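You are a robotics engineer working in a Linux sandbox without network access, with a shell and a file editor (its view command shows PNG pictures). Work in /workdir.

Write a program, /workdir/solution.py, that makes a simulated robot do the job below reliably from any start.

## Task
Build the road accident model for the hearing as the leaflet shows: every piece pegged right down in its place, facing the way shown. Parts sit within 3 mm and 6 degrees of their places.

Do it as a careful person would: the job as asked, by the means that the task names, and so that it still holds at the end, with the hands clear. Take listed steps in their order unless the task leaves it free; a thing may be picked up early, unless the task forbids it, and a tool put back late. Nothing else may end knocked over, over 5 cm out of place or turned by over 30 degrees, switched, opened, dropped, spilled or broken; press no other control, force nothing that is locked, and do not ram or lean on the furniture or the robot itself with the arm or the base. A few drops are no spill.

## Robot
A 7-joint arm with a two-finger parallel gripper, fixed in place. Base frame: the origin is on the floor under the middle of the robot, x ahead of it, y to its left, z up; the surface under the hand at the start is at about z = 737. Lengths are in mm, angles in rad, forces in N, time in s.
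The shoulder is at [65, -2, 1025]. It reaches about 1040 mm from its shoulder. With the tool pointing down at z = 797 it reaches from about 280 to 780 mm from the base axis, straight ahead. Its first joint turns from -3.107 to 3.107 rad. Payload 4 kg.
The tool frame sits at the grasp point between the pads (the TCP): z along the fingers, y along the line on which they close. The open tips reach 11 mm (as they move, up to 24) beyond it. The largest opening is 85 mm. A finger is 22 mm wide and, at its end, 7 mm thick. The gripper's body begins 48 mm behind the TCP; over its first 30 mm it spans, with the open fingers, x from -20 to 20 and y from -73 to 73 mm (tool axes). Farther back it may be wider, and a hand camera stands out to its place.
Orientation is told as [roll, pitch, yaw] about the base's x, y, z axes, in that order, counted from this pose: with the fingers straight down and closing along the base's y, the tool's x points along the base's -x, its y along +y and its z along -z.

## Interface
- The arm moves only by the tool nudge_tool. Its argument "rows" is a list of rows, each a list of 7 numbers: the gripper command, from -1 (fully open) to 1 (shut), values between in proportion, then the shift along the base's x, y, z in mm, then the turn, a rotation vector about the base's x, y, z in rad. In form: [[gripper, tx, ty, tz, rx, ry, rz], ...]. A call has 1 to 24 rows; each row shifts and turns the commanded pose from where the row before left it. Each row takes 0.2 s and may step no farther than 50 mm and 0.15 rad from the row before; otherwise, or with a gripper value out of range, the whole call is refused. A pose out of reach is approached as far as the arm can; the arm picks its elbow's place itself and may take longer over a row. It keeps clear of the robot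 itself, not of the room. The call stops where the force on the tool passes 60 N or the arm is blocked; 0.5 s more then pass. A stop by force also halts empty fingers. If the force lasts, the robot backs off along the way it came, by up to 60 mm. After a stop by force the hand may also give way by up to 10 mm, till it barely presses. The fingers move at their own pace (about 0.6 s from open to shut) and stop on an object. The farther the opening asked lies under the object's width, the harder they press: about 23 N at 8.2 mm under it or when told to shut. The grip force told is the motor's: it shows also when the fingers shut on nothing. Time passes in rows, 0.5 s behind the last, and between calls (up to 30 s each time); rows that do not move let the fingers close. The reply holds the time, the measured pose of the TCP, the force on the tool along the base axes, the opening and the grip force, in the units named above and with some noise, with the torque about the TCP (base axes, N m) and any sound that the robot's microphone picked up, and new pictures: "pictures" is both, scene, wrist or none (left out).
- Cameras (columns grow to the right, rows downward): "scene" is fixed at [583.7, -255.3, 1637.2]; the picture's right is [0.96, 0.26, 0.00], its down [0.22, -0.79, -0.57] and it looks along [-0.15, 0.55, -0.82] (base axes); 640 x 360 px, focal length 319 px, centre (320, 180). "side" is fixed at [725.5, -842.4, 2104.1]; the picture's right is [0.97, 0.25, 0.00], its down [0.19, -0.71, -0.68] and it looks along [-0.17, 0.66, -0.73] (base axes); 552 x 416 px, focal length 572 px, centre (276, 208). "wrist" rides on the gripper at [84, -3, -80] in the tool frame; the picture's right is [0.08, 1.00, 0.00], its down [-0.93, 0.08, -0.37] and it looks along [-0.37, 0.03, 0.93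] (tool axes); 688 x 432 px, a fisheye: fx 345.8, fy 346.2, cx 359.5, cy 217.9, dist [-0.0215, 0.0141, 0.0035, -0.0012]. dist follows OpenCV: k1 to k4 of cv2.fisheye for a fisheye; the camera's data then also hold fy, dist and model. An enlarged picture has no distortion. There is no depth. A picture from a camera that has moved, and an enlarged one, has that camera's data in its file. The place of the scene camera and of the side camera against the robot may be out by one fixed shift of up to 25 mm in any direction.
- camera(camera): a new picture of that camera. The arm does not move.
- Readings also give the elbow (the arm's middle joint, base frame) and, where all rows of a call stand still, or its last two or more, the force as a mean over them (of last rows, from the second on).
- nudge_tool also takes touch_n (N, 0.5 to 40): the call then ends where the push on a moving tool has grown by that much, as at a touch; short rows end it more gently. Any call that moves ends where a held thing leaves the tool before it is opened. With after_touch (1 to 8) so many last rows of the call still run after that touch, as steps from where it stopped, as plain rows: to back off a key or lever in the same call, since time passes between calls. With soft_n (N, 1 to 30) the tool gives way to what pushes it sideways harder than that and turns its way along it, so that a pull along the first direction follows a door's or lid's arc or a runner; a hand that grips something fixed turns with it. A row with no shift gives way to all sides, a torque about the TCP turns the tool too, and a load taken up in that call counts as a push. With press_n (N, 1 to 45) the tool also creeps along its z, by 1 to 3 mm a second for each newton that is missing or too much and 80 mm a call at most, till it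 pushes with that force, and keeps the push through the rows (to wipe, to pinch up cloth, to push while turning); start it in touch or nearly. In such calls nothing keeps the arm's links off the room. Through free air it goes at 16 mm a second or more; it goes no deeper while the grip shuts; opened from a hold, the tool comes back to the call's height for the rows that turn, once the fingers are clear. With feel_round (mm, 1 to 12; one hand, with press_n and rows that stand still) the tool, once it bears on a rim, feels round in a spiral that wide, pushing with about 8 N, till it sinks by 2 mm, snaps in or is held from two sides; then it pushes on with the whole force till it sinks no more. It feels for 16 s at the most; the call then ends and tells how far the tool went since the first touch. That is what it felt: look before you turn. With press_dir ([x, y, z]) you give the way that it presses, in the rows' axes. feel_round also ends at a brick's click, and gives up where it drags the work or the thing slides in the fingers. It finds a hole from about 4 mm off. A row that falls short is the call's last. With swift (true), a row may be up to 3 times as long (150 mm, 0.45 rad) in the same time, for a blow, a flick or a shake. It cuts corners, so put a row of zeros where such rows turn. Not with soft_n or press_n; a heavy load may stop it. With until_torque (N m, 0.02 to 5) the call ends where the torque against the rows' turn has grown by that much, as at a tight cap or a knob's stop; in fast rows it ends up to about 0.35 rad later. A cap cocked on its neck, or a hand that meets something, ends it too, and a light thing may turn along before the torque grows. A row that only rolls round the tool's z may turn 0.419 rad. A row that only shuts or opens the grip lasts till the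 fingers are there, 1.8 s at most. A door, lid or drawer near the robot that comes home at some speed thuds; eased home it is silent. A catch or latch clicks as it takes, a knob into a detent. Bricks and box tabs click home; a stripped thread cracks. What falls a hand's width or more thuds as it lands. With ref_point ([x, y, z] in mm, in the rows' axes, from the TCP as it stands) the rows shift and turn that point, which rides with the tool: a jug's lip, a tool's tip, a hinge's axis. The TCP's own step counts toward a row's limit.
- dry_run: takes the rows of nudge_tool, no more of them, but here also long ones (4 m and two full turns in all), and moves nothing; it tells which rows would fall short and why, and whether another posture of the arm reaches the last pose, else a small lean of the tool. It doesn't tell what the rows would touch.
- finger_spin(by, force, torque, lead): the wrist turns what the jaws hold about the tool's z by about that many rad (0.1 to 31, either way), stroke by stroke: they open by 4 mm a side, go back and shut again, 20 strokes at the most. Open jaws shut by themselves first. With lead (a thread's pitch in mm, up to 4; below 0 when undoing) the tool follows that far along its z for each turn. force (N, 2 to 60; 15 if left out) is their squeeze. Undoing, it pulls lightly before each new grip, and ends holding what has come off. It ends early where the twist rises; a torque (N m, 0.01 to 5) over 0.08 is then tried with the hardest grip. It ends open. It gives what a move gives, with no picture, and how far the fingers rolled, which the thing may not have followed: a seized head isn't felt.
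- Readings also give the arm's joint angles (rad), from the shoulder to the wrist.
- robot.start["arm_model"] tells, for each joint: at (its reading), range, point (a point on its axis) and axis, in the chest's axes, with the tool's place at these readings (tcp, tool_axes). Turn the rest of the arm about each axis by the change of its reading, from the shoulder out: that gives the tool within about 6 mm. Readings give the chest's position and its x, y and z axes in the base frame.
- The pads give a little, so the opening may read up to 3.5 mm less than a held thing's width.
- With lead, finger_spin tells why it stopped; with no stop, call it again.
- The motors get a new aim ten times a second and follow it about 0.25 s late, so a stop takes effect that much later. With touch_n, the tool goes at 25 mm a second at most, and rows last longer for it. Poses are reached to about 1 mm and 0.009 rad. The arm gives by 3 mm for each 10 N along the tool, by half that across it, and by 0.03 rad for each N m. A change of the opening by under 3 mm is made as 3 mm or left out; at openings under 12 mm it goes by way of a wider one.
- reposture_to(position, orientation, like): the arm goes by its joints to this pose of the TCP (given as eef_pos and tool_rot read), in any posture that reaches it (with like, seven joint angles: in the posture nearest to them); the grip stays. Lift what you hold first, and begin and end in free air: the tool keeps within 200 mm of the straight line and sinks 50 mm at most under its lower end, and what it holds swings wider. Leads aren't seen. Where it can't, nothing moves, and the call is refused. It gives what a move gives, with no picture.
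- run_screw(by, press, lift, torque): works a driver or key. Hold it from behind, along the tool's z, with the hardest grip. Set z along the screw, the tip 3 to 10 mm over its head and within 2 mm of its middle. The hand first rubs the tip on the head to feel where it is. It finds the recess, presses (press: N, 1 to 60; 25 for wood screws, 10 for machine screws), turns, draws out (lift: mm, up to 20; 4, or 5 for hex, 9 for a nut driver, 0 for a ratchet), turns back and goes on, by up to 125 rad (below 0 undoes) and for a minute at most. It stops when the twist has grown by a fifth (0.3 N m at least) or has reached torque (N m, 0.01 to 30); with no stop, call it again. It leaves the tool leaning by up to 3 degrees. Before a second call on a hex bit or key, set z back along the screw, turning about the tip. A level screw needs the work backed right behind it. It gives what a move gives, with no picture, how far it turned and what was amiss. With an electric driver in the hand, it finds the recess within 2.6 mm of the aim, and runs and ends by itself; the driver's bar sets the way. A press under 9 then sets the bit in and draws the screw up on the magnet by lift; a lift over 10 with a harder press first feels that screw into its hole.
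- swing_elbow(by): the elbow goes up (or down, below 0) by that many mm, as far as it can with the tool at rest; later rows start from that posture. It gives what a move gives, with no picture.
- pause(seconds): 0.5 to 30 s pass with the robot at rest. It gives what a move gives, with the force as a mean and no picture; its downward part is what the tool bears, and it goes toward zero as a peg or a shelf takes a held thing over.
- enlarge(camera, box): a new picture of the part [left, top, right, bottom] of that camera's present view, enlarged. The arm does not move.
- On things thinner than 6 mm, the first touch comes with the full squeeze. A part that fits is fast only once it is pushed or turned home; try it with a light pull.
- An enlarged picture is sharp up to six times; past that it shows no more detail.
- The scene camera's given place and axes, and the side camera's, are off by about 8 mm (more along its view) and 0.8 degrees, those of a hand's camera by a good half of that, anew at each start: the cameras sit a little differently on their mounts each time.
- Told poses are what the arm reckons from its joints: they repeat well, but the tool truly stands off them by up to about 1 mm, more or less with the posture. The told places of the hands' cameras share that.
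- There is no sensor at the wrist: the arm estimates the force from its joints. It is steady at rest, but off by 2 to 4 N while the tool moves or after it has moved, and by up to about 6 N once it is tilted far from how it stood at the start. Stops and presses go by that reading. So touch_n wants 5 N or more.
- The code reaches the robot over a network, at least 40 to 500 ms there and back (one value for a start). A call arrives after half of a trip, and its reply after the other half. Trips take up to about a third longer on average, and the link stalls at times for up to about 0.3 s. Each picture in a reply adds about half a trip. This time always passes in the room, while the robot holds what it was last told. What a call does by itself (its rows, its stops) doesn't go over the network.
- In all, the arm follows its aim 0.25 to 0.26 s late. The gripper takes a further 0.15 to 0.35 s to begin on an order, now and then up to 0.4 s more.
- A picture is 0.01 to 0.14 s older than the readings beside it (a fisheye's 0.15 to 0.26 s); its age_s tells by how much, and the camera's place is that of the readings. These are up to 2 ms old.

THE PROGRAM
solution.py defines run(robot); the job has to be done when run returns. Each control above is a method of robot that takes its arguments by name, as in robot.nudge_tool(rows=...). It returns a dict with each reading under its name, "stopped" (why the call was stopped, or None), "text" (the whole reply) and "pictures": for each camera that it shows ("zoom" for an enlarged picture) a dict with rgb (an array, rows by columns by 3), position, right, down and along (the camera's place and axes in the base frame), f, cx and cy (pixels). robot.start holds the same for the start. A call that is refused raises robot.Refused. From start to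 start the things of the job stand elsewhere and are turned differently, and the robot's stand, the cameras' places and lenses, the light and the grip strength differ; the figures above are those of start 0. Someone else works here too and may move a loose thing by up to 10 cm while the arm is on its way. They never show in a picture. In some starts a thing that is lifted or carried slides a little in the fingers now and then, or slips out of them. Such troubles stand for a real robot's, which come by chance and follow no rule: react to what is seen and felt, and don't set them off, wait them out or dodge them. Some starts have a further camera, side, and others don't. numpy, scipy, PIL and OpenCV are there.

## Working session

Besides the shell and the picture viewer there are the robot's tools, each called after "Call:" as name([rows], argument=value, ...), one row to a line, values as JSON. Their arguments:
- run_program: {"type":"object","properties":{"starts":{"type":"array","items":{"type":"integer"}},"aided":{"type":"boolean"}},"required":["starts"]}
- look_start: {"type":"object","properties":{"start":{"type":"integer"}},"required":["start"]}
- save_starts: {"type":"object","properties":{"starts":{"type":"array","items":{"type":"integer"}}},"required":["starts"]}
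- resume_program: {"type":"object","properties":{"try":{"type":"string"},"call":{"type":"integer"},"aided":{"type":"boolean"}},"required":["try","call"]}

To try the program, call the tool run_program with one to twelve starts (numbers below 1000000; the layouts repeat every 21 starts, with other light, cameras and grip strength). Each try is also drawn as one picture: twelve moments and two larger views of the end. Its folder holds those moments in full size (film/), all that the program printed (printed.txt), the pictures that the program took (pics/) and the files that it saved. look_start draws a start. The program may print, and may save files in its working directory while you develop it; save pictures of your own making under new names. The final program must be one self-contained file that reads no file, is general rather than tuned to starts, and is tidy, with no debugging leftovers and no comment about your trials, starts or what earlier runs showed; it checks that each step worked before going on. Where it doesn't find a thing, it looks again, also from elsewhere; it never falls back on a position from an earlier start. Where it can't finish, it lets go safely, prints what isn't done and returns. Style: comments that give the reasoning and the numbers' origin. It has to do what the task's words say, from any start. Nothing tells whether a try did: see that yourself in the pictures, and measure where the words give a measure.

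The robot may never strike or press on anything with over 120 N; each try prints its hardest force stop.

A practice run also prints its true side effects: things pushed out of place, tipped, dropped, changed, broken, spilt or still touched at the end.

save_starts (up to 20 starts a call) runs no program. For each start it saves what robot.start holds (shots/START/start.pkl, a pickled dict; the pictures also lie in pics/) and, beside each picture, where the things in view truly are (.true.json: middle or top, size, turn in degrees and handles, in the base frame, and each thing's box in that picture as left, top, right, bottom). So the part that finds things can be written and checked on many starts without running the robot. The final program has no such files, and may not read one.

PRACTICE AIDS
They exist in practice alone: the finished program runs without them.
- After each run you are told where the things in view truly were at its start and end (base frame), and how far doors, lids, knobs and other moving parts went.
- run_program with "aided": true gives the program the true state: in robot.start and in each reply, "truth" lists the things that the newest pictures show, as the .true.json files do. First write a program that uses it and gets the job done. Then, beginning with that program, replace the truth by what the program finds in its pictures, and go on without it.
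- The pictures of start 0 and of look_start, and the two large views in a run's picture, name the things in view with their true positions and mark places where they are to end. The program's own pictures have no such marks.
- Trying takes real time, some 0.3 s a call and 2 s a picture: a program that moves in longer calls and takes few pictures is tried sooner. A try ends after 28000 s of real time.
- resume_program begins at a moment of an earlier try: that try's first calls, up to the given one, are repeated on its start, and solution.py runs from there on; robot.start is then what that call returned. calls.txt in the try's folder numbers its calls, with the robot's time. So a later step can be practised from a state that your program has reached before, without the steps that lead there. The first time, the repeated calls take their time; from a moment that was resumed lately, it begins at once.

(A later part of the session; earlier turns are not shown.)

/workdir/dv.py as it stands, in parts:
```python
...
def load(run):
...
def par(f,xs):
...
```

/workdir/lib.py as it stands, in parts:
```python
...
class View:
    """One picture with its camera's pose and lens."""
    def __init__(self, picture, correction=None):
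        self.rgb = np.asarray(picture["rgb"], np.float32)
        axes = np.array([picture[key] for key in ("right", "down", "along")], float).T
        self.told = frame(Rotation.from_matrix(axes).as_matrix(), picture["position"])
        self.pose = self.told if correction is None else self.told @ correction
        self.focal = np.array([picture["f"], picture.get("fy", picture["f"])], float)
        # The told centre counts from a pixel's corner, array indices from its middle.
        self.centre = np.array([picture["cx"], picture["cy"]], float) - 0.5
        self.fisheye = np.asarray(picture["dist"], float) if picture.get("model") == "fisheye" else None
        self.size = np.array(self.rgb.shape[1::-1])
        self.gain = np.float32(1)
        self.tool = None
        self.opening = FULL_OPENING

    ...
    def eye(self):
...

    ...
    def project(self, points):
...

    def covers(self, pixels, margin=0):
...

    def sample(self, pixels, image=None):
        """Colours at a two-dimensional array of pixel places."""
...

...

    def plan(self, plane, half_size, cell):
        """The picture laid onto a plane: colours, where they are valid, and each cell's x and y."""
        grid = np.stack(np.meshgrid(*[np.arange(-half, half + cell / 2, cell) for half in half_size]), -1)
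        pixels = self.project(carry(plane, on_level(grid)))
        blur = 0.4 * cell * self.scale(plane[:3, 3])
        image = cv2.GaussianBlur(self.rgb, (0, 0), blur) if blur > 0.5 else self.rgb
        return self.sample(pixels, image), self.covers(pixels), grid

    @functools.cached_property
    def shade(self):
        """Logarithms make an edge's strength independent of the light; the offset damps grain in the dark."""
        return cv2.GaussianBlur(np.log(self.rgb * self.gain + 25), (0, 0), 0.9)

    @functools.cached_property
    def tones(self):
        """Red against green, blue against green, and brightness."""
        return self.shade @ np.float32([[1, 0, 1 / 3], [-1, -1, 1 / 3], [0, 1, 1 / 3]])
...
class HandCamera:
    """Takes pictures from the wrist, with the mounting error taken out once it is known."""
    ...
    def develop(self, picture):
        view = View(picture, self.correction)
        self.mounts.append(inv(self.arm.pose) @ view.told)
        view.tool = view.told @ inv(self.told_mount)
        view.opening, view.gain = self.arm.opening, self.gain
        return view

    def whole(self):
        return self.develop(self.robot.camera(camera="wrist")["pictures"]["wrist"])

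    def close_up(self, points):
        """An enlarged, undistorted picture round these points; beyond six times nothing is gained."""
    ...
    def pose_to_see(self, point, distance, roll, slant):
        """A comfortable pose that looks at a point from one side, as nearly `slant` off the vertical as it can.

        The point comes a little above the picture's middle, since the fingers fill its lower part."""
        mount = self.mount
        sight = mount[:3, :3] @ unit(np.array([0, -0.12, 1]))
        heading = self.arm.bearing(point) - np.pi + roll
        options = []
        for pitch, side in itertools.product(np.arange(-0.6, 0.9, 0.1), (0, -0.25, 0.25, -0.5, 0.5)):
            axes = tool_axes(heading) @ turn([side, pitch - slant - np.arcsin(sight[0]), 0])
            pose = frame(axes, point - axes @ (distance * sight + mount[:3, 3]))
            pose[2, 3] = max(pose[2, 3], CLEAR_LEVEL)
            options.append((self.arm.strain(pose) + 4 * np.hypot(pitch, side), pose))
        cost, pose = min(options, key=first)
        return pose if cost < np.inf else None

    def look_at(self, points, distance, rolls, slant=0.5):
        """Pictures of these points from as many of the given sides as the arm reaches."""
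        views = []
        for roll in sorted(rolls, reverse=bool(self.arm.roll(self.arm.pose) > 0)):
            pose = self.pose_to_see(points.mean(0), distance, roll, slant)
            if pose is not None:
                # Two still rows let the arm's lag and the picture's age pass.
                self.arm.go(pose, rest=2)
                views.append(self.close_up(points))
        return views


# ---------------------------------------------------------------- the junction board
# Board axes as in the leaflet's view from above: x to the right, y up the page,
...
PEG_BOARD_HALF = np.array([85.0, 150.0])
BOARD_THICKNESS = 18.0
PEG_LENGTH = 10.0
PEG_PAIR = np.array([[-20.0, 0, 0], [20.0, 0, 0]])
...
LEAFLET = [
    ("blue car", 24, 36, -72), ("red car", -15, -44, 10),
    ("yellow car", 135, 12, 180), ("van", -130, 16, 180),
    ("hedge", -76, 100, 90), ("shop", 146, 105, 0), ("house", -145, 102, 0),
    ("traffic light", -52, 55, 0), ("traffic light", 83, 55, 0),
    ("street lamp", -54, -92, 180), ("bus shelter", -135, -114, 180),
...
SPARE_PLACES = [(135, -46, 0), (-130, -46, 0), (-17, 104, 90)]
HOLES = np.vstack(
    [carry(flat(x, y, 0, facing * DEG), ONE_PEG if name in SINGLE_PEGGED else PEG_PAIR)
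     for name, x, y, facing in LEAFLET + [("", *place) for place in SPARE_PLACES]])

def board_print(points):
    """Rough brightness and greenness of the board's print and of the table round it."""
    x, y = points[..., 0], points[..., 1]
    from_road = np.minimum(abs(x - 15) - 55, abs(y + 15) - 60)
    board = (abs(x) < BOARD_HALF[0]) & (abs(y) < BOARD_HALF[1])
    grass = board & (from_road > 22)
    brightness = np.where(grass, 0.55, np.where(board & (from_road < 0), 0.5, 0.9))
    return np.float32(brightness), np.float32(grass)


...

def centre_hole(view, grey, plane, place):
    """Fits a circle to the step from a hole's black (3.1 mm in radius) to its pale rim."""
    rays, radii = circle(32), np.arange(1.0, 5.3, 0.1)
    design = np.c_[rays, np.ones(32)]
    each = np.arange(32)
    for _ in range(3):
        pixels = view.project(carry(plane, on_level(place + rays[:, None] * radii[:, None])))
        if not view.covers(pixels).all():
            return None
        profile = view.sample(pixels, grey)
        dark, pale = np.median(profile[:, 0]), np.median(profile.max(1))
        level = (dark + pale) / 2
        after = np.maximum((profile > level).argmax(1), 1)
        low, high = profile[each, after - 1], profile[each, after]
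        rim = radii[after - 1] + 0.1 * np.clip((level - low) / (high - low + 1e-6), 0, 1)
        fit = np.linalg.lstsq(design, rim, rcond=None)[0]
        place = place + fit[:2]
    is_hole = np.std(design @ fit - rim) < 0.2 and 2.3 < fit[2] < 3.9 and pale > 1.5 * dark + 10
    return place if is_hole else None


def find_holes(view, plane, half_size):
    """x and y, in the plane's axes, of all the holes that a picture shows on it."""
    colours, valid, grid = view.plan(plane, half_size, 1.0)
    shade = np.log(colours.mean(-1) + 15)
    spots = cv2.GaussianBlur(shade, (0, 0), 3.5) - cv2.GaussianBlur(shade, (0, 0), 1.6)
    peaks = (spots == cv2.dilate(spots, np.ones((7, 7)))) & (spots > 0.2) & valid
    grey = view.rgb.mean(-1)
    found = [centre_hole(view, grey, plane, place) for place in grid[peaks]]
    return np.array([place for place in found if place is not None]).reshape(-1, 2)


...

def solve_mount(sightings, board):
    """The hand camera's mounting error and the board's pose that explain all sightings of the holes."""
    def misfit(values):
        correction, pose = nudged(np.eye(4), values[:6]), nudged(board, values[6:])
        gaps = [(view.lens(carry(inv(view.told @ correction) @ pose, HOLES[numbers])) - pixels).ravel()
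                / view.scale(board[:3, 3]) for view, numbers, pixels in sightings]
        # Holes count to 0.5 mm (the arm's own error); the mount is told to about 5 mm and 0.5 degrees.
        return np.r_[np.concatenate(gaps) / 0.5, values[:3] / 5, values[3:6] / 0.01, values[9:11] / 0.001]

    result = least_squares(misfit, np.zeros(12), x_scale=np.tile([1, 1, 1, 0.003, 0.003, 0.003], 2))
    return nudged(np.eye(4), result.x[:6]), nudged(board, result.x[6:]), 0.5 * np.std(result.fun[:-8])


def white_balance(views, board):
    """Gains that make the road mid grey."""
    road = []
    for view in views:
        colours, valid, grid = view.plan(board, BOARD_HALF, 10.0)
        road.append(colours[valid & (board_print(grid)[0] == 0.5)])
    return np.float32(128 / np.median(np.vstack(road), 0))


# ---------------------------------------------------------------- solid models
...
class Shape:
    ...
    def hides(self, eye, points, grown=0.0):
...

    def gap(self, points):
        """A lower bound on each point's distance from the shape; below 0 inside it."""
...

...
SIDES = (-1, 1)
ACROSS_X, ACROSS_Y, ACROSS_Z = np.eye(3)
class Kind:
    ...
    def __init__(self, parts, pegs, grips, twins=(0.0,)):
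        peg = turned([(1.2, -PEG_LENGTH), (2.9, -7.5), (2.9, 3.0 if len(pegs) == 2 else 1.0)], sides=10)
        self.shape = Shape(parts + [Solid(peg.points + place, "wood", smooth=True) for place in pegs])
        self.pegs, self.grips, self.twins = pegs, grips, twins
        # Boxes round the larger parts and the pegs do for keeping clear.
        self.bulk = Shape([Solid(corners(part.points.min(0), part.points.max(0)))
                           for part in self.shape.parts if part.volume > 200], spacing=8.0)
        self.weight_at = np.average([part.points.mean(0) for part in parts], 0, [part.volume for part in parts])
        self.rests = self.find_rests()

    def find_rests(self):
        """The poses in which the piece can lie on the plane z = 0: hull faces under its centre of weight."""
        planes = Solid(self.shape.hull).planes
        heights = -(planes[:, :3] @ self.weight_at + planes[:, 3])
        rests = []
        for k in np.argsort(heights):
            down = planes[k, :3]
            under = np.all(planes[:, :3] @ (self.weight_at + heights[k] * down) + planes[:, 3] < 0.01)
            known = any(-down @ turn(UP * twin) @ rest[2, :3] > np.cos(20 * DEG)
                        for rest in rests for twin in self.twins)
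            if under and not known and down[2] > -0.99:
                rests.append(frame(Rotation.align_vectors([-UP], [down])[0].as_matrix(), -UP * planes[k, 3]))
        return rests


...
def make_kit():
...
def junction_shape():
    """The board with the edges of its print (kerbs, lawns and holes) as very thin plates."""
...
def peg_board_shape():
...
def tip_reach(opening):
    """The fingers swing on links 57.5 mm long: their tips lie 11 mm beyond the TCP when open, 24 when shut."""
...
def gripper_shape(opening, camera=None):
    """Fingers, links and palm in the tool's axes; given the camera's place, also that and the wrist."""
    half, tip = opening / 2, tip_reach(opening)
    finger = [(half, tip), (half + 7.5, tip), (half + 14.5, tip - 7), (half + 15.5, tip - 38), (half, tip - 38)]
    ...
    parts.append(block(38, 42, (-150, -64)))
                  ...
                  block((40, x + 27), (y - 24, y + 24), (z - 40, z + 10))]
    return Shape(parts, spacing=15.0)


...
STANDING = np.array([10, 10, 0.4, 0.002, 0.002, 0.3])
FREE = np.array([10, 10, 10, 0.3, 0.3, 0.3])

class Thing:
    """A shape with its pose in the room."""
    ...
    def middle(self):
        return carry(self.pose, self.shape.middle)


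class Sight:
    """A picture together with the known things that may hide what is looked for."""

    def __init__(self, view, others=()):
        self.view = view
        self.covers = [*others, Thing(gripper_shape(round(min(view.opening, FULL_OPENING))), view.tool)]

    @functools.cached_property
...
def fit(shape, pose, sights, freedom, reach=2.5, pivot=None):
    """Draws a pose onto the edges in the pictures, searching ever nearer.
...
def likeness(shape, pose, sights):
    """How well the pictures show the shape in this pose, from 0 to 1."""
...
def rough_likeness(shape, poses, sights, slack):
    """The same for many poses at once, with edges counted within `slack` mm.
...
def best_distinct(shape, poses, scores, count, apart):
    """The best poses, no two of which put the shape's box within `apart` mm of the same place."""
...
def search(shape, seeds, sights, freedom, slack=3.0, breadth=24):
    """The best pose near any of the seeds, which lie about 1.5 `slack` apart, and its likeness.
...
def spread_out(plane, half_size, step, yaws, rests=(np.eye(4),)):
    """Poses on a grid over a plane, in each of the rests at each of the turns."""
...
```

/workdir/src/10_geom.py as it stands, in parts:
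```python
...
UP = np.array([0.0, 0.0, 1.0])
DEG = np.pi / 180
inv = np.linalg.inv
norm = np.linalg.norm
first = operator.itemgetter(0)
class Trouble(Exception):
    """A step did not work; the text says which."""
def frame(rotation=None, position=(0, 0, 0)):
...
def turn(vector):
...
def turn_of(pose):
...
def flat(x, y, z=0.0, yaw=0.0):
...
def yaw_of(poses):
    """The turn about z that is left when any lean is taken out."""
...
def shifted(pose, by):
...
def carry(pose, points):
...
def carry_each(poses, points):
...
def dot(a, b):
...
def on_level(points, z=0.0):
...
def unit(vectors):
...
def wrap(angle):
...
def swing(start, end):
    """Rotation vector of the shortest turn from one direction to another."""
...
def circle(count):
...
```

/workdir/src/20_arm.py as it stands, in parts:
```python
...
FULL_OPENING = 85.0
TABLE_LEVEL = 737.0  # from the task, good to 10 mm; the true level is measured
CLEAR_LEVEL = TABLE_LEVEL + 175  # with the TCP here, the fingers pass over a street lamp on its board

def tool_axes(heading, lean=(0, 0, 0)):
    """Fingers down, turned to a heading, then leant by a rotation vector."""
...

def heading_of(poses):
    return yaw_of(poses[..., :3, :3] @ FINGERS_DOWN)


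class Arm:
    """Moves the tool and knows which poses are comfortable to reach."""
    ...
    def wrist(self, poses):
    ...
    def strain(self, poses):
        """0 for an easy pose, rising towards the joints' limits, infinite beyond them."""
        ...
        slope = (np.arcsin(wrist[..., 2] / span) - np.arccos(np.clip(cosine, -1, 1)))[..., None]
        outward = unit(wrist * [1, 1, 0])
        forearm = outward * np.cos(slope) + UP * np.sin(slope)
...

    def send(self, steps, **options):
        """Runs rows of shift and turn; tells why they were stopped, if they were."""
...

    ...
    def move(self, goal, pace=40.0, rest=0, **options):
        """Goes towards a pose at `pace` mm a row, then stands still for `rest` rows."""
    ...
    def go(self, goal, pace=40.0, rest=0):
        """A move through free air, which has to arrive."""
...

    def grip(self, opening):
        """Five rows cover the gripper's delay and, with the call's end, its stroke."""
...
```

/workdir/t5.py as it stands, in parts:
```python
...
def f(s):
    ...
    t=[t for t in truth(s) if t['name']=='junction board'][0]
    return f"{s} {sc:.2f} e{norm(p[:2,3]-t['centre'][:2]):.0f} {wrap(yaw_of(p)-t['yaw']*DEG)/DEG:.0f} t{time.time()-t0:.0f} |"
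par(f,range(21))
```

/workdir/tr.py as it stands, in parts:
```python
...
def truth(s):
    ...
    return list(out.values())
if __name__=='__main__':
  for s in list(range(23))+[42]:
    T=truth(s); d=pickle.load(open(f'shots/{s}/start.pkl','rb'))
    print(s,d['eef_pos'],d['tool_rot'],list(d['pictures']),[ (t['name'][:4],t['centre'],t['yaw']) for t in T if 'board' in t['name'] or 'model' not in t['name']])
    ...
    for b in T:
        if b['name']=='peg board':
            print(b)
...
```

```bash
cd /workdir && mkdir -p old && cp -r src old/src1 && cp lib.py old/lib1.py && python3 - <<'E'
s=open('src/20_arm.py').read()
a=s.index("        outward = unit(wrist * [1, 1, 0])");b=s.index("    def send(")
s=s[:a]+'''        forearm = unit(wrist * [1, 1, 0]) * np.cos(slope) + UP * np.sin(slope)
        bend = np.arccos(np.clip(dot(forearm, poses[..., :3, 2]), -1, 1))
        # Each term reaches 1 a little short of a stop: elbow straight, elbow folded, bend 2.04, roll 3.05.
        near = np.array([(36 - slack) / 30, (320 - span) / 50, (bend - 1.75) / 0.2, (abs(self.roll(poses)) - 2.4) / 0.5])
        return np.where(near.max(0) < 1, np.sum(np.maximum(near, 0) ** 2, 0), np.inf)

    def raised(self, pose, level):
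        """The pose lifted to a level, drawn in and set more upright as far as the reach demands."""
        place = np.r_[pose[:2, 3], max(level, pose[2, 3])]
        inward = unit((self.shoulder - self.wrist(pose)) * [1, 1, 0])
        options = np.array([frame(tool_axes(heading_of(pose), share * swing(-UP, pose[:3, 2])), place + inward * draw)
                            for share in (1, 0.7, 0.3, 0) for draw in range(0, 90, 6)])
        return options[np.isfinite(self.strain(options)).argmax()]

'''+s[b:]
a=s.index("    def go(");b=s.index("    def grip(")
s=s[:a]+'''    def go(self, goal, pace=40.0, rest=0, **options):
        """A move through free air, which has to arrive."""
        for _ in range(3):
            stopped = self.move(goal, pace, rest, **options)
            miss = inv(goal) @ self.pose
            if stopped:
                raise Trouble(stopped)
            if norm(miss[:3, 3]) < 4 and norm(turn_of(miss)) < 0.03:
                return
        raise Trouble("the arm fell short of its goal")

    def creep(self, goal):
        """A slow move near things, which any touch ends; 15 N is well above the force reading's error."""
        self.go(goal, pace=20, rest=1, touch_n=15)

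    def rise(self, level):
        if self.pose[2, 3] < level - 4:
            self.go(self.raised(self.pose, level), pace=25)

'''+s[b:]
s=s.replace('''def heading_of(poses):''','''def backed_off(poses, distance=40.0):
    return poses @ frame(None, -UP * distance)


def heading_of(poses):''')
open('src/20_arm.py','w').write(s.rstrip()+'\n\n\n')

s=open('src/30_view.py').read()
a=s.index("    def plan(");b=s.index("    @functools.cached_property")
s=s[:a]+s[b:]
s=s.replace('''        self.gain = np.float32(1)
        self.tool = None
''','''        # Until the colours are balanced on the board, the picture's bright part counts as white.
        self.gain = np.float32(190 / np.maximum(np.percentile(self.rgb[::4, ::4], 90, (0, 1)), 10))
        self.tool = None
''').replace('''        self.gain = np.float32(1)
''','''        self.gain = None
        self.lowest = CLEAR_LEVEL
''').replace('''        view.opening, view.gain = self.arm.opening, self.gain
''','''        view.opening = self.arm.opening
        if self.gain is not None:
            view.gain = self.gain
''').replace('''    def whole(self):
        return self.develop(self.robot.camera(camera="wrist")["pictures"]["wrist"])

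''','').replace("max(pose[2, 3], CLEAR_LEVEL)","max(pose[2, 3], self.lowest)").replace('''        views = []
        for roll in''','''        self.arm.rise(self.lowest)
        views = []
        for roll in''').replace("def look_at(self, points, distance, rolls, slant=0.5):","def look_at(self, points, distance, rolls=(-2.2, 0, 2.2), slant=0.5):")
open('src/30_view.py','w').write(s)

s=open('src/40_board.py').read()
a=s.index("def board_print(");b=s.index("def centre_hole(");s=s[:a]+s[b:]
a=s.index("def find_holes(");b=s.index("def solve_mount(")
s=s[:a]+'''def sight_holes(view, board):
    """The picture, the numbers of the holes that it shows, and their pixels."""
    grey = view.rgb.mean(-1)
    found = [centre_hole(view, grey, board, hole[:2]) for hole in HOLES]
    numbers = [number for number, place in enumerate(found) if place is not None]
    return view, numbers, view.project(carry(board, on_level(np.reshape([found[k] for k in numbers], (-1, 2)))))


'''+s[b:]
a=s.index("def white_balance(")
s=s[:a]+'''def white_balance(views, board):
    """Gains that make the main road mid grey."""
    road = carry(board, [(x, y, 0) for x in range(-180, 181, 10) for y in (-65, -25, -5, 35)])
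    pixels = [view.project(road[None]) for view in views]
    colours = [view.sample(places)[view.covers(places)] for view, places in zip(views, pixels)]
    return np.float32(128 / np.median(np.vstack(colours), 0))


'''
open('src/40_board.py','w').write(s)

s=open('src/60_see.py').read()
s=s.replace('''        self.covers = [*others, Thing(gripper_shape(round(min(view.opening, FULL_OPENING))), view.tool)]
''','''        self.covers = list(others)
        if view.tool is not None:
            self.covers.append(Thing(gripper_shape(round(np.clip(view.opening, 0, FULL_OPENING))), view.tool))
''').replace('''        return carry(self.pose, self.shape.middle)
''','''        return carry(self.pose, self.shape.middle)

    def surroundings(self, margin):
        return carry(self.pose, self.shape.box + margin * np.sign(self.shape.box - self.shape.middle))
''')
open('src/60_see.py','w').write(s)

s=open('src/55_kit.py').read()
a=s.index("        # Boxes round the larger parts");b=s.index("        self.weight_at")
s=s[:a]+s[b:]
s=s.replace('''                rests.append(frame(Rotation.align_vectors([-UP], [down])[0].as_matrix(), -UP * planes[k, 3]))
        return rests
''','''                rests.append(self.lying(Rotation.align_vectors([-UP], [down])[0].as_matrix()))
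        return rests
''').replace('''    def find_rests(self):
''','''    def lying(self, axes):
        """The pose with these axes that touches the plane z = 0 and has the centre of weight over the origin."""
        return frame(axes, -np.r_[axes[:2] @ self.weight_at, np.min(self.shape.hull @ axes[2])])

    def find_rests(self):
''').replace("spacing=15.0)","spacing=10.0)")
open('src/55_kit.py','w').write(s.rstrip()+'\n\n\n')
E
cat > src/70_work.py <<'E'
# ---------------------------------------------------------------- the workplace

# True poses reach a likeness of 0.6 to 0.95 and false ones 0.4 at most. A board reaches less, as things stand on it.
RECOGNISED = 0.5
BOARD_RECOGNISED = 0.38


class Piece(Thing):
    """A piece with its place on the board. Its pose is None while unknown; `near` is then where to look first."""

    def __init__(self, name, kind, place):
        super().__init__(kind.shape)
        self.name, self.kind, self.place = name, kind, place
        self.near = None
        self.placed = False

    def lose(self):
        if self.pose is not None:
            self.near, self.pose, self.placed = self.middle, None, False

    def sits_at(self, goal):
        """The task allows 3 mm and 6 degrees; a little of that is left for the measurement's error."""
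        miss = inv(goal) @ self.pose
        turned_by = 0 if len(self.kind.twins) > 2 else abs(wrap(yaw_of(miss) - np.array(self.kind.twins))).min()
        return norm(miss[:3, 3]) < 2.5 and turned_by < 4.5 * DEG and miss[2, 2] > np.cos(4.5 * DEG)


class Relief:
    """The height of whatever stands at each place on the table."""

    CELL = 2.0
    CELLS = 800

    def __init__(self, middle, floor, things):
        self.corner = middle[:2] - self.CELL * self.CELLS / 2
        self.floor = floor
        self.maps = {0: np.full((self.CELLS, self.CELLS), floor, np.float32)}
        parts = [carry(thing.pose, part.points) for thing in things for part in thing.shape.parts]
        for top, points in sorted(((points[:, 2].max(), points) for points in parts), key=first):
            cv2.fillConvexPoly(self.maps[0], cv2.convexHull(self.cells(points)), float(top))

    def cells(self, points):
        return np.clip((points[..., :2] - self.corner) / self.CELL + 0.5, 0, self.CELLS - 1).astype(np.int32)

    def height(self, points, margin=0):
        """The greatest height within `margin` of each point."""
        if margin not in self.maps:
            size = 2 * round(margin / self.CELL) + 1
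            self.maps[margin] = cv2.dilate(self.maps[0], cv2.getStructuringElement(cv2.MORPH_ELLIPSE, (size, size)))
        cells = self.cells(points)
        return self.maps[margin][cells[..., 1], cells[..., 0]]

    def clearance(self, poses, points, margin):
        """For each pose of a set of points, by how much the lowest passes over the relief."""
        points = carry_each(poses, points)
        return np.min(points[..., 2] - self.height(points, margin), -1)


class Workplace:
    """What is known of the things on the table, and the ways to look for them."""

    def __init__(self, robot, arm, camera):
        self.robot, self.arm, self.camera = robot, arm, camera
        kit = make_kit()
        self.pieces = [Piece(name, kit[name], flat(x, y, 0, facing * DEG)) for name, x, y, facing in LEAFLET]
        self.board = Thing(junction_shape())
        self.peg_board_shape = peg_board_shape()
        self.peg_boards = []
        self.level = TABLE_LEVEL + BOARD_THICKNESS

    def known(self, but=None):
        return [piece for piece in self.pieces if piece is not but and piece.pose is not None]

    def sights(self, views, of=None):
        """The pictures, with the pieces that may hide `of`: all, or if its place is known, those not behind it."""
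        def in_front(piece, view):
            return of is None or of.pose is None or norm(piece.middle - view.eye) < norm(of.middle - view.eye) + 15

        return [Sight(view, [piece for piece in self.known(of) if in_front(piece, view)]) for view in views]

    def relief(self, but):
        return Relief(self.board.middle, self.level - BOARD_THICKNESS, [self.board, *self.peg_boards, *self.known(but)])

    def move_board(self, pose):
        self.board.pose = pose
        for piece in self.pieces:
            if piece.placed:
                piece.pose = pose @ piece.place

    def round_about(self, point, bearings):
        """Places on the table at these angles beside a point, as seen from the shoulder, at mid reach."""
        return [np.r_[carry(flat(*self.arm.shoulder, self.arm.bearing(point) + bearing), (640, 0, 0))[:2], self.level]
                for bearing in bearings]

    def overlook(self, shape, point, others):
        """Looks down on half a metre of table for a board; gives its pose or None."""
        plane = flat(*point[:2], self.level)
        roll = np.clip(self.arm.roll(self.arm.pose), -2.2, 2.2)
        views = self.camera.look_at(carry(plane, on_level(300 * circle(8))), 400, [roll], slant=0)
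        if not views:
            return None
        seeds = spread_out(plane, (216, 216), 12, np.arange(0, 360, 6) * DEG)
        freedom = STANDING if self.camera.gain is not None else ANY_LEVEL
        score, pose = search(shape, seeds, [Sight(views[0], others)], freedom, slack=8)
        return pose if score > BOARD_RECOGNISED else None

    def hints_of_board(self):
        """Where to look for the junction board: where it was, where a fixed camera sees it, then all round."""
        if self.board.pose is not None:
            yield self.board.middle
        for name in sorted({"scene", "side"} & set(self.robot.start["pictures"])):
            view = View(self.robot.camera(camera=name)["pictures"][name])
            seeds = spread_out(flat(400, 0, self.level), (450, 800), 25, np.arange(0, 360, 8) * DEG)
            score, pose = search(self.board.shape, seeds, [Sight(view)], ANY_LEVEL, slack=16, breadth=48)
            if score > BOARD_RECOGNISED:
                yield pose[:3, 3]
        yield from self.round_about(self.arm.pose[:3, 3], (0, -0.5, 0.5, -1, 1, -1.5, 1.5))

    def calibrate(self, board):
        """Finds the hand camera's mounting error, its colour balance and the level of the boards.

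        Five well different views of the holes tell an error of the mount from one of the board."""
        sightings = []
        side = np.sign(self.arm.roll(self.arm.pose))
        for roll, slant, distance in ((2.2, 0, 380), (1.1, 0.5, 280), (0, 0.3, 330), (-1.1, 0.5, 280), (-2.2, 0.1, 300)):
            for view in self.camera.look_at(carry(board, 1.15 * HOLES), distance, [side * roll], slant):
                sightings.append(sight_holes(view, search(self.board.shape, board[None], [Sight(view)], FREE, 8, 8)[1]))
        if len(sightings) < 4 or min(len(numbers) for _, numbers, _ in sightings) < 6:
            return False
        correction, board, misfit = solve_mount(sightings, board)
        if misfit > 0.4:  # about 0.15 mm when all is well
            return False
        self.camera.correction, self.level = correction, board[2, 3]
        self.camera.gain = white_balance([view for view, _, _ in sightings], board)
        self.move_board(board)
        return True

    def measure_board(self, views, pose, reach=2.5):
        """Follows the board near a pose. The arm's own error of up to 1 mm changes with its posture;
        measuring from the posture in which a piece goes in takes it out."""
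        sights = self.sights(views)
        pose = fit(self.board.shape, flat(*pose[:2, 3], self.level, yaw_of(pose)), sights, NUDGED, reach)
        found = likeness(self.board.shape, pose, sights) > BOARD_RECOGNISED
        if found:
            self.move_board(pose)
        return found

    def find_board(self):
        for hint in self.hints_of_board():
            pose = self.overlook(self.board.shape, hint, [])
            if pose is None:
                continue
            if self.camera.gain is None:
                if self.calibrate(pose):
                    return
            else:
                self.move_board(pose)
                if self.measure_board(self.camera.look_at(self.board.surroundings(10), 340), pose):
                    return
        raise Trouble("the junction board was not found")

    def survey(self):
        """Finds the boards, and the pieces that stand pegged on the peg boards."""
        waiting = [piece for piece in self.pieces if not piece.placed]
        for piece in waiting:
            piece.lose()
        self.find_board()
        self.peg_boards, pictures = [], []
        for point in self.round_about(self.board.middle, (-0.6, 0.6, -0.9, 0.9, -0.3, 0.3, -1.3, 1.3)):
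            pose = self.overlook(self.peg_board_shape, point, [self.board, *self.peg_boards])
            if pose is not None:
                self.peg_boards.append(Thing(self.peg_board_shape, pose))
                pictures.append(self.camera.look_at(self.peg_boards[-1].surroundings(15) + 35 * UP, 310))
            if len(self.peg_boards) == 2:
                break
        for piece in waiting:
            # Pairs of holes run along a peg board's edges; a single peg turns freely.
            yaws = np.arange(0, 360 / len(piece.kind.twins), 90 if len(piece.kind.pegs) == 2 else 30) * DEG
            found = [search(piece.shape, spread_out(board.pose, PEG_BOARD_HALF - 15, 4.5, yaws),
                            self.sights(views), STANDING) for board, views in zip(self.peg_boards, pictures)]
            score, pose = max(found, key=first, default=(0, None))
            piece.pose = pose if score > RECOGNISED else None

    def confirm(self, piece, views):
        """Follows a piece that should lie where it is thought to; tells whether it does."""
        sights = self.sights(views, piece)
        pose = fit(piece.shape, piece.pose, sights, STANDING, pivot=flat(*piece.middle))
        found = likeness(piece.shape, pose, sights) > RECOGNISED
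        if found:
            piece.pose = pose
        return found

    def examine(self, piece):
        """Measures a piece's whole pose from three sides, also trying it turned round; loses it if it is not there."""
        sights = self.sights(self.camera.look_at(piece.surroundings(25), 240), piece)
        about_middle = frame(None, piece.shape.middle)
        turns = [about_middle @ frame(axes) @ inv(about_middle) for axes in Rotation.create_group("O").as_matrix()]
        seeds = np.array([shifted(piece.pose @ change, shift)
                          for change in turns for shift in itertools.product(range(-8, 9, 4), repeat=3)])
        pose = fit(piece.shape, piece.pose, sights, FREE)
        score, pose = max([(likeness(piece.shape, pose, sights), pose), search(piece.shape, seeds, sights, FREE, 3, 48)],
                          key=first)
        piece.pose = pose if score > RECOGNISED else None

    def hunt(self, piece, point):
        """Looks round a point for a piece lying in any way; tells whether it was found."""
        plane = flat(*point[:2])
        views = self.camera.look_at(carry(plane, on_level(190 * circle(8), self.level)), 340, slant=0.4)
        if views:
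            rests = [np.eye(4)] + piece.kind.rests
            seeds = spread_out(plane, (150, 150), 6, np.arange(0, 360, 15) * DEG, rests)
            seeds[:, 2, 3] += self.relief(piece).height(carry_each(seeds, [piece.kind.weight_at])[:, 0])
            score, pose = search(piece.shape, seeds, self.sights(views), FREE, slack=4, breadth=80)
            if score > 0.3:  # a doubtful find is still worth a closer look
                piece.pose = pose
                self.examine(piece)
        return piece.pose is not None

    def find(self, piece):
        """Looks for a lost piece: where it was last, on the peg boards, then all over the table."""
        if piece.near is not None and self.hunt(piece, piece.near):
            return
        self.survey()
        places = [carry(self.board.pose, (x, y, 0)) for x in range(-500, 501, 250) for y in (-125, 125)]
        start = self.board.middle if piece.near is None else piece.near
        for point in sorted(places, key=lambda place: norm(place - start)):
            if piece.pose is not None or self.hunt(piece, point):
                return
        raise Trouble("it was not found")

    def inspect(self):
        """Checks the whole model from three sides; a doubtful piece gets a closer look before it counts as wrong."""
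        views = self.camera.look_at(self.board.surroundings(20) + 30 * UP, 340)
        if not self.measure_board(views, self.board.pose):
            self.find_board()
            views = self.camera.look_at(self.board.surroundings(20) + 30 * UP, 340)
        for piece in [piece for piece in self.pieces if piece.placed]:
            sights, goal = self.sights(views, piece), self.board.pose @ piece.place
            score, piece.pose = search(piece.shape, spread_out(goal, (0, 0), 1, np.arange(4) * np.pi / 2),
                                       sights, STANDING, 2, 32)
            if score < RECOGNISED or not piece.sits_at(goal):
                self.examine(piece)
                piece.near = goal[:3, 3]
                piece.placed = piece.pose is not None and piece.sits_at(goal)


E
cat > src/80_plan.py <<'E'
# ---------------------------------------------------------------- planning

PLAY = 12.0  # how much wider than a piece the fingers open round it; it is found to about 1 mm
HOVER = 28.0  # height from which a piece is aimed: its pegs, and room for having slid in the fingers
STEEPEST = 72 * DEG  # the hand's greatest lean

# Where on the pads a piece is taken: across the finger, back from its tip, and the reluctance to do so.
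PAD_SPOTS = [(0, 12, 0), (0, 6, 0.3), (0, 2, 1.2), (8, 3, 1.8), (-8, 3, 1.8)]

# Arrays over the ways to hold a piece: the tool's pose in the piece's axes, the opening, and a cost.
Grasps = collections.namedtuple("Grasps", "tools widths costs")
# A way to set a piece down: its pose when let go and when at rest, a cost, and whether its pegs go into holes.
Stop = collections.namedtuple("Stop", "release rest cost pegged")


@functools.lru_cache(maxsize=None)
def hand_points(width, eye):
    """Points all over the hand, opened round a piece; the finger tips also shut on it, as they then reach farther."""
    hand = gripper_shape(min(width + PLAY, FULL_OPENING), eye)
    faces = [(a + b) / 2 for part in hand.parts if len(part.points) == 8 for a, b in itertools.combinations(part.points, 2)]
    return np.vstack([hand.hull, gripper_shape(width).hull, hand.marks, faces])


@functools.lru_cache(maxsize=None)
def grasps_of(kind, eye):
    """Each grip from every direction round its closing line, as far as the hand keeps off the piece."""
    rows = []
    foot = on_level(7 * circle(8), 4.5)
    for (closing, middle, width, reluctance), side in itertools.product(kind.grips, SIDES):
        hand = gripper_shape(width + 2, eye)
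        ahead = ACROSS_X if closing[2] else -UP
        square = frame(np.c_[np.cross(side * closing, ahead), side * closing, ahead], middle)
        for angle, (across, back, cost) in itertools.product(np.arange(0, 360, 6) * DEG, PAD_SPOTS):
            tool = square @ frame(turn([0, angle, 0])) @ frame(None, (across, 0, back - tip_reach(width)))
            if hand.gap(carry(inv(tool), kind.shape.marks[::5])).min() > 0:
                # A post is aimed by its foot, so the camera should see that.
                hidden = kind.shape.hides(carry(tool, eye), foot).mean() if len(kind.pegs) == 1 else 0
                rows.append((tool, width, reluctance + cost + 2 * hidden))
    return Grasps(*map(np.array, zip(*rows)))


def releases_of(kind):
    """Ways to lay a piece down on the plane z = 0: in a firm rest, or tipped but so that it falls back into that."""
    stops = []
    for rest, twin in itertools.product(kind.rests, kind.twins):
        rest = kind.lying(rest[:3, :3] @ turn(UP * twin))
        tipped = []
        for axis in [side * way for way in np.eye(3) for side in SIDES if abs(rest[2, :3] @ way) < 0.7]:
            poses = [kind.lying(rest[:3, :3] @ turn(axis * angle * DEG)) for angle in range(0, 50, 5)]
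            heights = carry_each(poses, [kind.weight_at])[:, 0, 2]
            # It falls back as long as its centre of weight has been rising; 10 degrees of that are kept in hand.
            rising = np.cumprod(np.diff(heights) > 0).sum()
            tipped.append([Stop(poses[k], rest, 0.3 * k, False) for k in range(rising - 1)])
        if all(tipped):
            stops += tipped[0][:1] + [stop for series in tipped for stop in series[:0:-2] if len(kind.pegs) == 2]
    return stops


class Planner:
    """Chooses how to take a piece and where to put it next, so that it gets to its place at the least cost.

    Where no one grasp serves at both ends, the piece is set down on the way and taken anew."""

    REGRASP = 5.0  # the cost of that; leaning by 30 degrees or nearing a joint's stop costs about 1

    def __init__(self, workplace, piece):
        self.workplace, self.arm, self.piece = workplace, workplace.arm, piece
        self.relief = workplace.relief(piece)
        self.eye = tuple(workplace.camera.mounts[0][:3, 3].round())

    def hand_costs(self, hands, widths):
        """The cost of each of these poses of the hand, with its way in and a short lift."""
        lean = np.arccos(np.clip(-hands[:, 2, 2], -1, 1))
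        costs = np.where(lean < STEEPEST, 0.8 * lean + 1.5 * lean ** 2, np.inf)
        some = np.isfinite(costs)
        poses = hands[some]
        costs[some] += self.arm.strain(np.array([poses, backed_off(poses), flat(0, 0, HOVER) @ poses])).max(0)
        for width in np.unique(widths):
            some = np.nonzero(np.isfinite(costs) & (widths == width))[0]
            points = hand_points(width, self.eye)
            low = (hands[some, 2, :3] @ points.T).min(1) + hands[some, 2, 3] < self.relief.floor + 2
            costs[some[low]], some = np.inf, some[~low]
            costs[some] += np.where(self.relief.clearance(hands[some], points, 2) > 2, 0, np.inf)
            costs[some] += np.clip(1 - self.relief.clearance(hands[some], points, 8) / 4, 0, 1.5)
        return costs

    def costs_at(self, poses, grasps):
        return np.array([self.hand_costs(pose @ grasps.tools, grasps.widths) for pose in poses])

    def has_room(self, pose):
        body = self.piece.shape.marks[self.piece.shape.marks[:, 2] > 2]
        return self.relief.clearance([pose], body, 4)[0] > -1

    def spare_holes(self):
        places = [self.piece.place] + [flat(x, y, 0, facing * DEG) for x, y, facing in SPARE_PLACES]
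        yaws = (0, np.pi)
        if len(self.piece.kind.pegs) == 1:
            places[1:] = [place @ flat(*PEG_PAIR[0]) for place in places[1:]]
            yaws = np.arange(0, 360, 30) * DEG
        poses = [self.workplace.board.pose @ place @ flat(0, 0, 0, yaw) for place in places for yaw in yaws]
        return [Stop(pose, pose, 0, True) for pose in poses if self.has_room(pose)]

    def free_spot(self):
        """A level place on one of the boards, far from the pieces and at about 520 mm, where the hand leans best."""
        boards = [self.workplace.board, *self.workplace.peg_boards]
        spots = np.vstack([spread_out(board.pose, board.shape.box[-1, :2] - 55, 10, [0])[:, :3, 3] for board in boards])
        room = np.min([np.full(len(spots), 110)] + [piece.shape.gap(carry(inv(piece.pose), spots + 20 * UP))
                                                    for piece in self.workplace.known(self.piece)], 0)
        reach = norm((spots - self.arm.shoulder)[:, :2], axis=1)
        return flat(*spots[np.argmax(room + 3 * np.minimum(room, 70) - 0.3 * abs(reach - 520)), :2], self.workplace.level)

    def lying_places(self):
        spot, stops = self.free_spot(), releases_of(self.piece.kind)
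        planes = [spot @ flat(0, 0, 0, yaw * DEG) for yaw in range(0, 360, 45)]
        return [Stop(plane @ stop.release, plane @ stop.rest, stop.cost + 3, False) for plane in planes for stop in stops]

    def onward(self, grasps, entry):
        """The number of the best of these grasps, which cost `entry` to take, and the next stop with it."""
        home = self.workplace.board.pose @ self.piece.place
        goals = [home @ flat(0, 0, 0, twin) for twin in self.piece.kind.twins]
        stops = [Stop(goal, goal, 0, True) for goal in goals]
        costs = entry + self.costs_at(goals, grasps)
        every = grasps_of(self.piece.kind, self.eye)
        for more_stops, worth_it in ((self.spare_holes, 2 * self.REGRASP), (self.lying_places, 1e9)):
            if costs.min() > worth_it:
                stops += more_stops()
                put = self.costs_at([stop.release for stop in stops], every)
                take = self.costs_at([stop.rest for stop in stops], every) + every.costs
                pause = np.array([stop.cost + self.REGRASP for stop in stops])
                # What is left to do from each stop, by up to four more grasps.
                left = np.where(np.arange(len(stops)) < len(goals), 0, np.inf)
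                for _ in range(4):
                    left = np.minimum(left, pause + (take + (put + left[:, None]).min(0)).min(1))
                put = put if grasps is every else self.costs_at([stop.release for stop in stops], grasps)
                costs = entry + put + left[:, None]
        if costs.min() == np.inf:
            return None, None
        stop, number = np.unravel_index(costs.argmin(), costs.shape)
        return number, stops[stop]

    def plan_pick(self):
        """The hand's pose at the piece, the piece's pose in the hand, the opening, and the next stop.

        At the edge of its reach the hand may have to lean a little along the closing line;
        the piece then squares itself between the pads as it comes out."""
        grasps = grasps_of(self.piece.kind, self.eye)
        skews = np.array([0, -4, 4, -7, 7, -10, 10, -14, 14, -19, 19]) * DEG
        pads = frame(None, 12 * UP)
        hands = np.array([self.piece.pose @ grasps.tools @ pads @ frame(turn([skew, 0, 0])) @ inv(pads) for skew in skews])
        costs = np.array([self.hand_costs(poses, grasps.widths) + 25 * abs(skew) for poses, skew in zip(hands, skews)])
        if costs.min() == np.inf:
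            raise Trouble("the fingers cannot get at it")
        number, stop = self.onward(grasps, costs.min(0) + grasps.costs)
        if stop is None:
            raise Trouble("there is no way to turn it upright")
        return hands[costs[:, number].argmin(), number], inv(grasps.tools[number]), grasps.widths[number], stop

    def travel_level(self, start, goal, held, width):
        """The TCP's level at which the hand and the piece pass 20 mm clear of everything."""
        points = np.vstack([hand_points(width, self.eye), carry(held, self.piece.shape.marks[::3])])
        level = max(start[2, 3], goal[2, 3])
        while True:
            way = self.arm.way(self.arm.raised(start, level), self.arm.raised(goal, level), 12)
            if self.relief.clearance(way, points, 20).min() > 20:
                return level
            level += 5


E
cat > src/90_job.py <<'E'
# ---------------------------------------------------------------- the job

# Between the pads a piece can slide along the tool's x and z and turn about its y, and hardly else.
HELD = np.array([15, 0.5, 15, 0.015, 0.4, 0.015])


class Builder:
    """Takes the pieces to their places one by one, checking each step."""

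    def __init__(self, robot):
        self.arm = Arm(robot)
        self.camera = HandCamera(robot, self.arm)
        self.workplace = Workplace(robot, self.arm, self.camera)
        self.held = None  # the pose, in the tool's axes, of the piece in the hand
        self.width = FULL_OPENING - PLAY

    def check_grip(self):
        """The pads give, so the opening may read up to 3.5 mm under the piece's width."""
        if not max(self.width - 4.5, 2) < self.arm.opening < self.width + 4.5:
            raise Trouble("it is not between the pads")

    def look_in_hand(self, piece, stop):
        """Measures, in one picture, how the piece sits in the fingers and where the board under it is.

        Tells whether the board was seen where it should be."""
        self.check_grip()
        piece.pose = self.arm.pose @ self.held
        around = carry(stop.release, on_level(70 * circle(8))) if stop.pegged else piece.middle
        view = self.camera.close_up(np.vstack([piece.surroundings(8), around]))
        sights, expected = [Sight(view)], view.tool @ self.held
        slides = np.array([view.tool @ frame(turn([0, pitch * DEG, 0]), (x, 0, z)) @ self.held
                           for x in range(-12, 13, 2) for z in range(-12, 17, 2) for pitch in range(-30, 31, 2)])
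        starts = best_distinct(piece.shape, slides, rough_likeness(piece.shape, slides, sights, 1.2), 3, 4)
        poses = [fit(piece.shape, start, sights, HELD, 1.5, view.tool) for start in (expected, *starts)]
        # Of poses that look alike, the one nearest to the expected is the most likely.
        score, pose = max(((likeness(piece.shape, pose, sights) - 0.004 * norm((pose - expected)[:3, 3]), pose)
                           for pose in poses), key=first)
        if score > 0.35:
            piece.pose, self.held = pose, inv(view.tool) @ pose
        return not stop.pegged or self.workplace.measure_board([view], self.workplace.board.pose)

    def pick(self, piece):
        """Takes a piece, looking at it from high up and again from close by; gives its next stop."""
        arm, workplace = self.arm, self.workplace
        hand, held, self.width, stop = Planner(workplace, piece).plan_pick()
        grasp = inv(piece.pose) @ hand
        arm.opening_asked = FULL_OPENING
        if workplace.confirm(piece, self.camera.look_at(piece.surroundings(20), 230, [arm.roll(hand)], 0.35)):
            arm.opening_asked = min(self.width + PLAY, FULL_OPENING)
            arm.go(arm.raised(backed_off(piece.pose @ grasp), CLEAR_LEVEL))
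            arm.creep(backed_off(piece.pose @ grasp))
            if workplace.confirm(piece, [self.camera.close_up(piece.surroundings(10))]):
                arm.creep(piece.pose @ grasp)
                arm.grip(0)
                self.held = held
                if abs(turn_of(grasp @ held)).max() < DEG:
                    self.held = shifted(held, (inv(arm.pose) @ piece.pose - held)[:3, 3] * [1, 0, 1])
                # Pegs come out along their own line, anything else straight up.
                along = (arm.pose @ held)[:3, 2]
                arm.go(shifted(arm.pose, 14 * (along if along[2] > 0.9 else UP)), pace=4)
                self.check_grip()
                return stop
        workplace.survey()
        raise Trouble("it was not where it had been seen")

    def carry_over(self, piece, stop):
        """Carries the piece to above its stop."""
        arm = self.arm
        goal = shifted(stop.release, HOVER * UP) @ inv(self.held)
        level = Planner(self.workplace, piece).travel_level(arm.pose, goal, self.held, self.width)
        arm.rise(level)
        arm.go(arm.raised(goal, level), pace=30, rest=2)

    def peg_in(self, piece, stop):
        """Carries the piece to its holes, aims it by sight and presses it home."""
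        arm, board = self.arm, self.workplace.board
        place = inv(board.pose) @ stop.release
        self.carry_over(piece, stop)
        if not self.look_in_hand(piece, stop):
            piece.lose()
            self.camera.lowest = CLEAR_LEVEL + 2 * piece.shape.radius
            self.workplace.find_board()
            stop = stop._replace(release=board.pose @ place)
            self.carry_over(piece, stop)
        for _ in range(4):
            arm.creep(shifted(board.pose @ place, HOVER * UP) @ inv(self.held))
            self.look_in_hand(piece, stop)
            arm.creep(shifted(board.pose @ place, (PEG_LENGTH + 5) * UP) @ inv(self.held))
            self.look_in_hand(piece, stop)
            goal = board.pose @ place
            miss = (goal - piece.pose)[:3, 3]
            arm.move(shifted(arm.pose, miss * [1, 1, 0]))
            # The arm gives by 3 mm for each 10 N, so aiming 4 mm too deep presses the piece home.
            arm.move(shifted(arm.pose, (miss[2] - 4) * UP), pace=2.5, touch_n=8)
            if (inv(goal) @ arm.pose @ self.held)[2, 3] > 2:
                arm.send([np.zeros(6)] * 3, press_n=12, feel_round=3, press_dir=[0, 0, -1])
            self.look_in_hand(piece, stop)
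            goal = board.pose @ place
            if carry(inv(goal) @ piece.pose, piece.kind.pegs)[:, 2].max() < 2.5:
                break
            arm.go(shifted(arm.pose, 12 * UP), pace=4)
        self.let_go()
        piece.pose = goal
        view = self.camera.close_up(piece.surroundings(45))
        self.workplace.measure_board([view], board.pose)
        if not self.workplace.confirm(piece, [view]) or not piece.sits_at(board.pose @ place):
            piece.near = piece.middle
            self.workplace.examine(piece)

    def lay_down(self, piece, stop):
        """Lowers the piece till it touches, and lets it settle."""
        self.carry_over(piece, stop)
        self.look_in_hand(piece, stop)
        self.arm.creep(shifted(stop.release, 10 * UP) @ inv(self.held))
        self.arm.move(shifted(self.arm.pose, -11 * UP), pace=2, touch_n=6)
        piece.pose = stop.rest
        piece.lose()
        self.let_go()

    def let_go(self):
        self.held, self.camera.lowest = None, CLEAR_LEVEL
        self.arm.grip(self.width + PLAY)
        self.arm.move(backed_off(self.arm.pose), pace=8, rest=1)

    def get_clear(self, piece):
        """After trouble: sets down what the hand still holds, notes where to look for it, and withdraws."""
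        if self.held is not None:
            self.arm.send([np.zeros(6)] * 3)
            if self.arm.opening > 3:
                self.arm.move(shifted(self.arm.pose, (TABLE_LEVEL - self.arm.pose[2, 3]) * UP), pace=20, touch_n=7)
            piece.pose = self.arm.pose @ self.held
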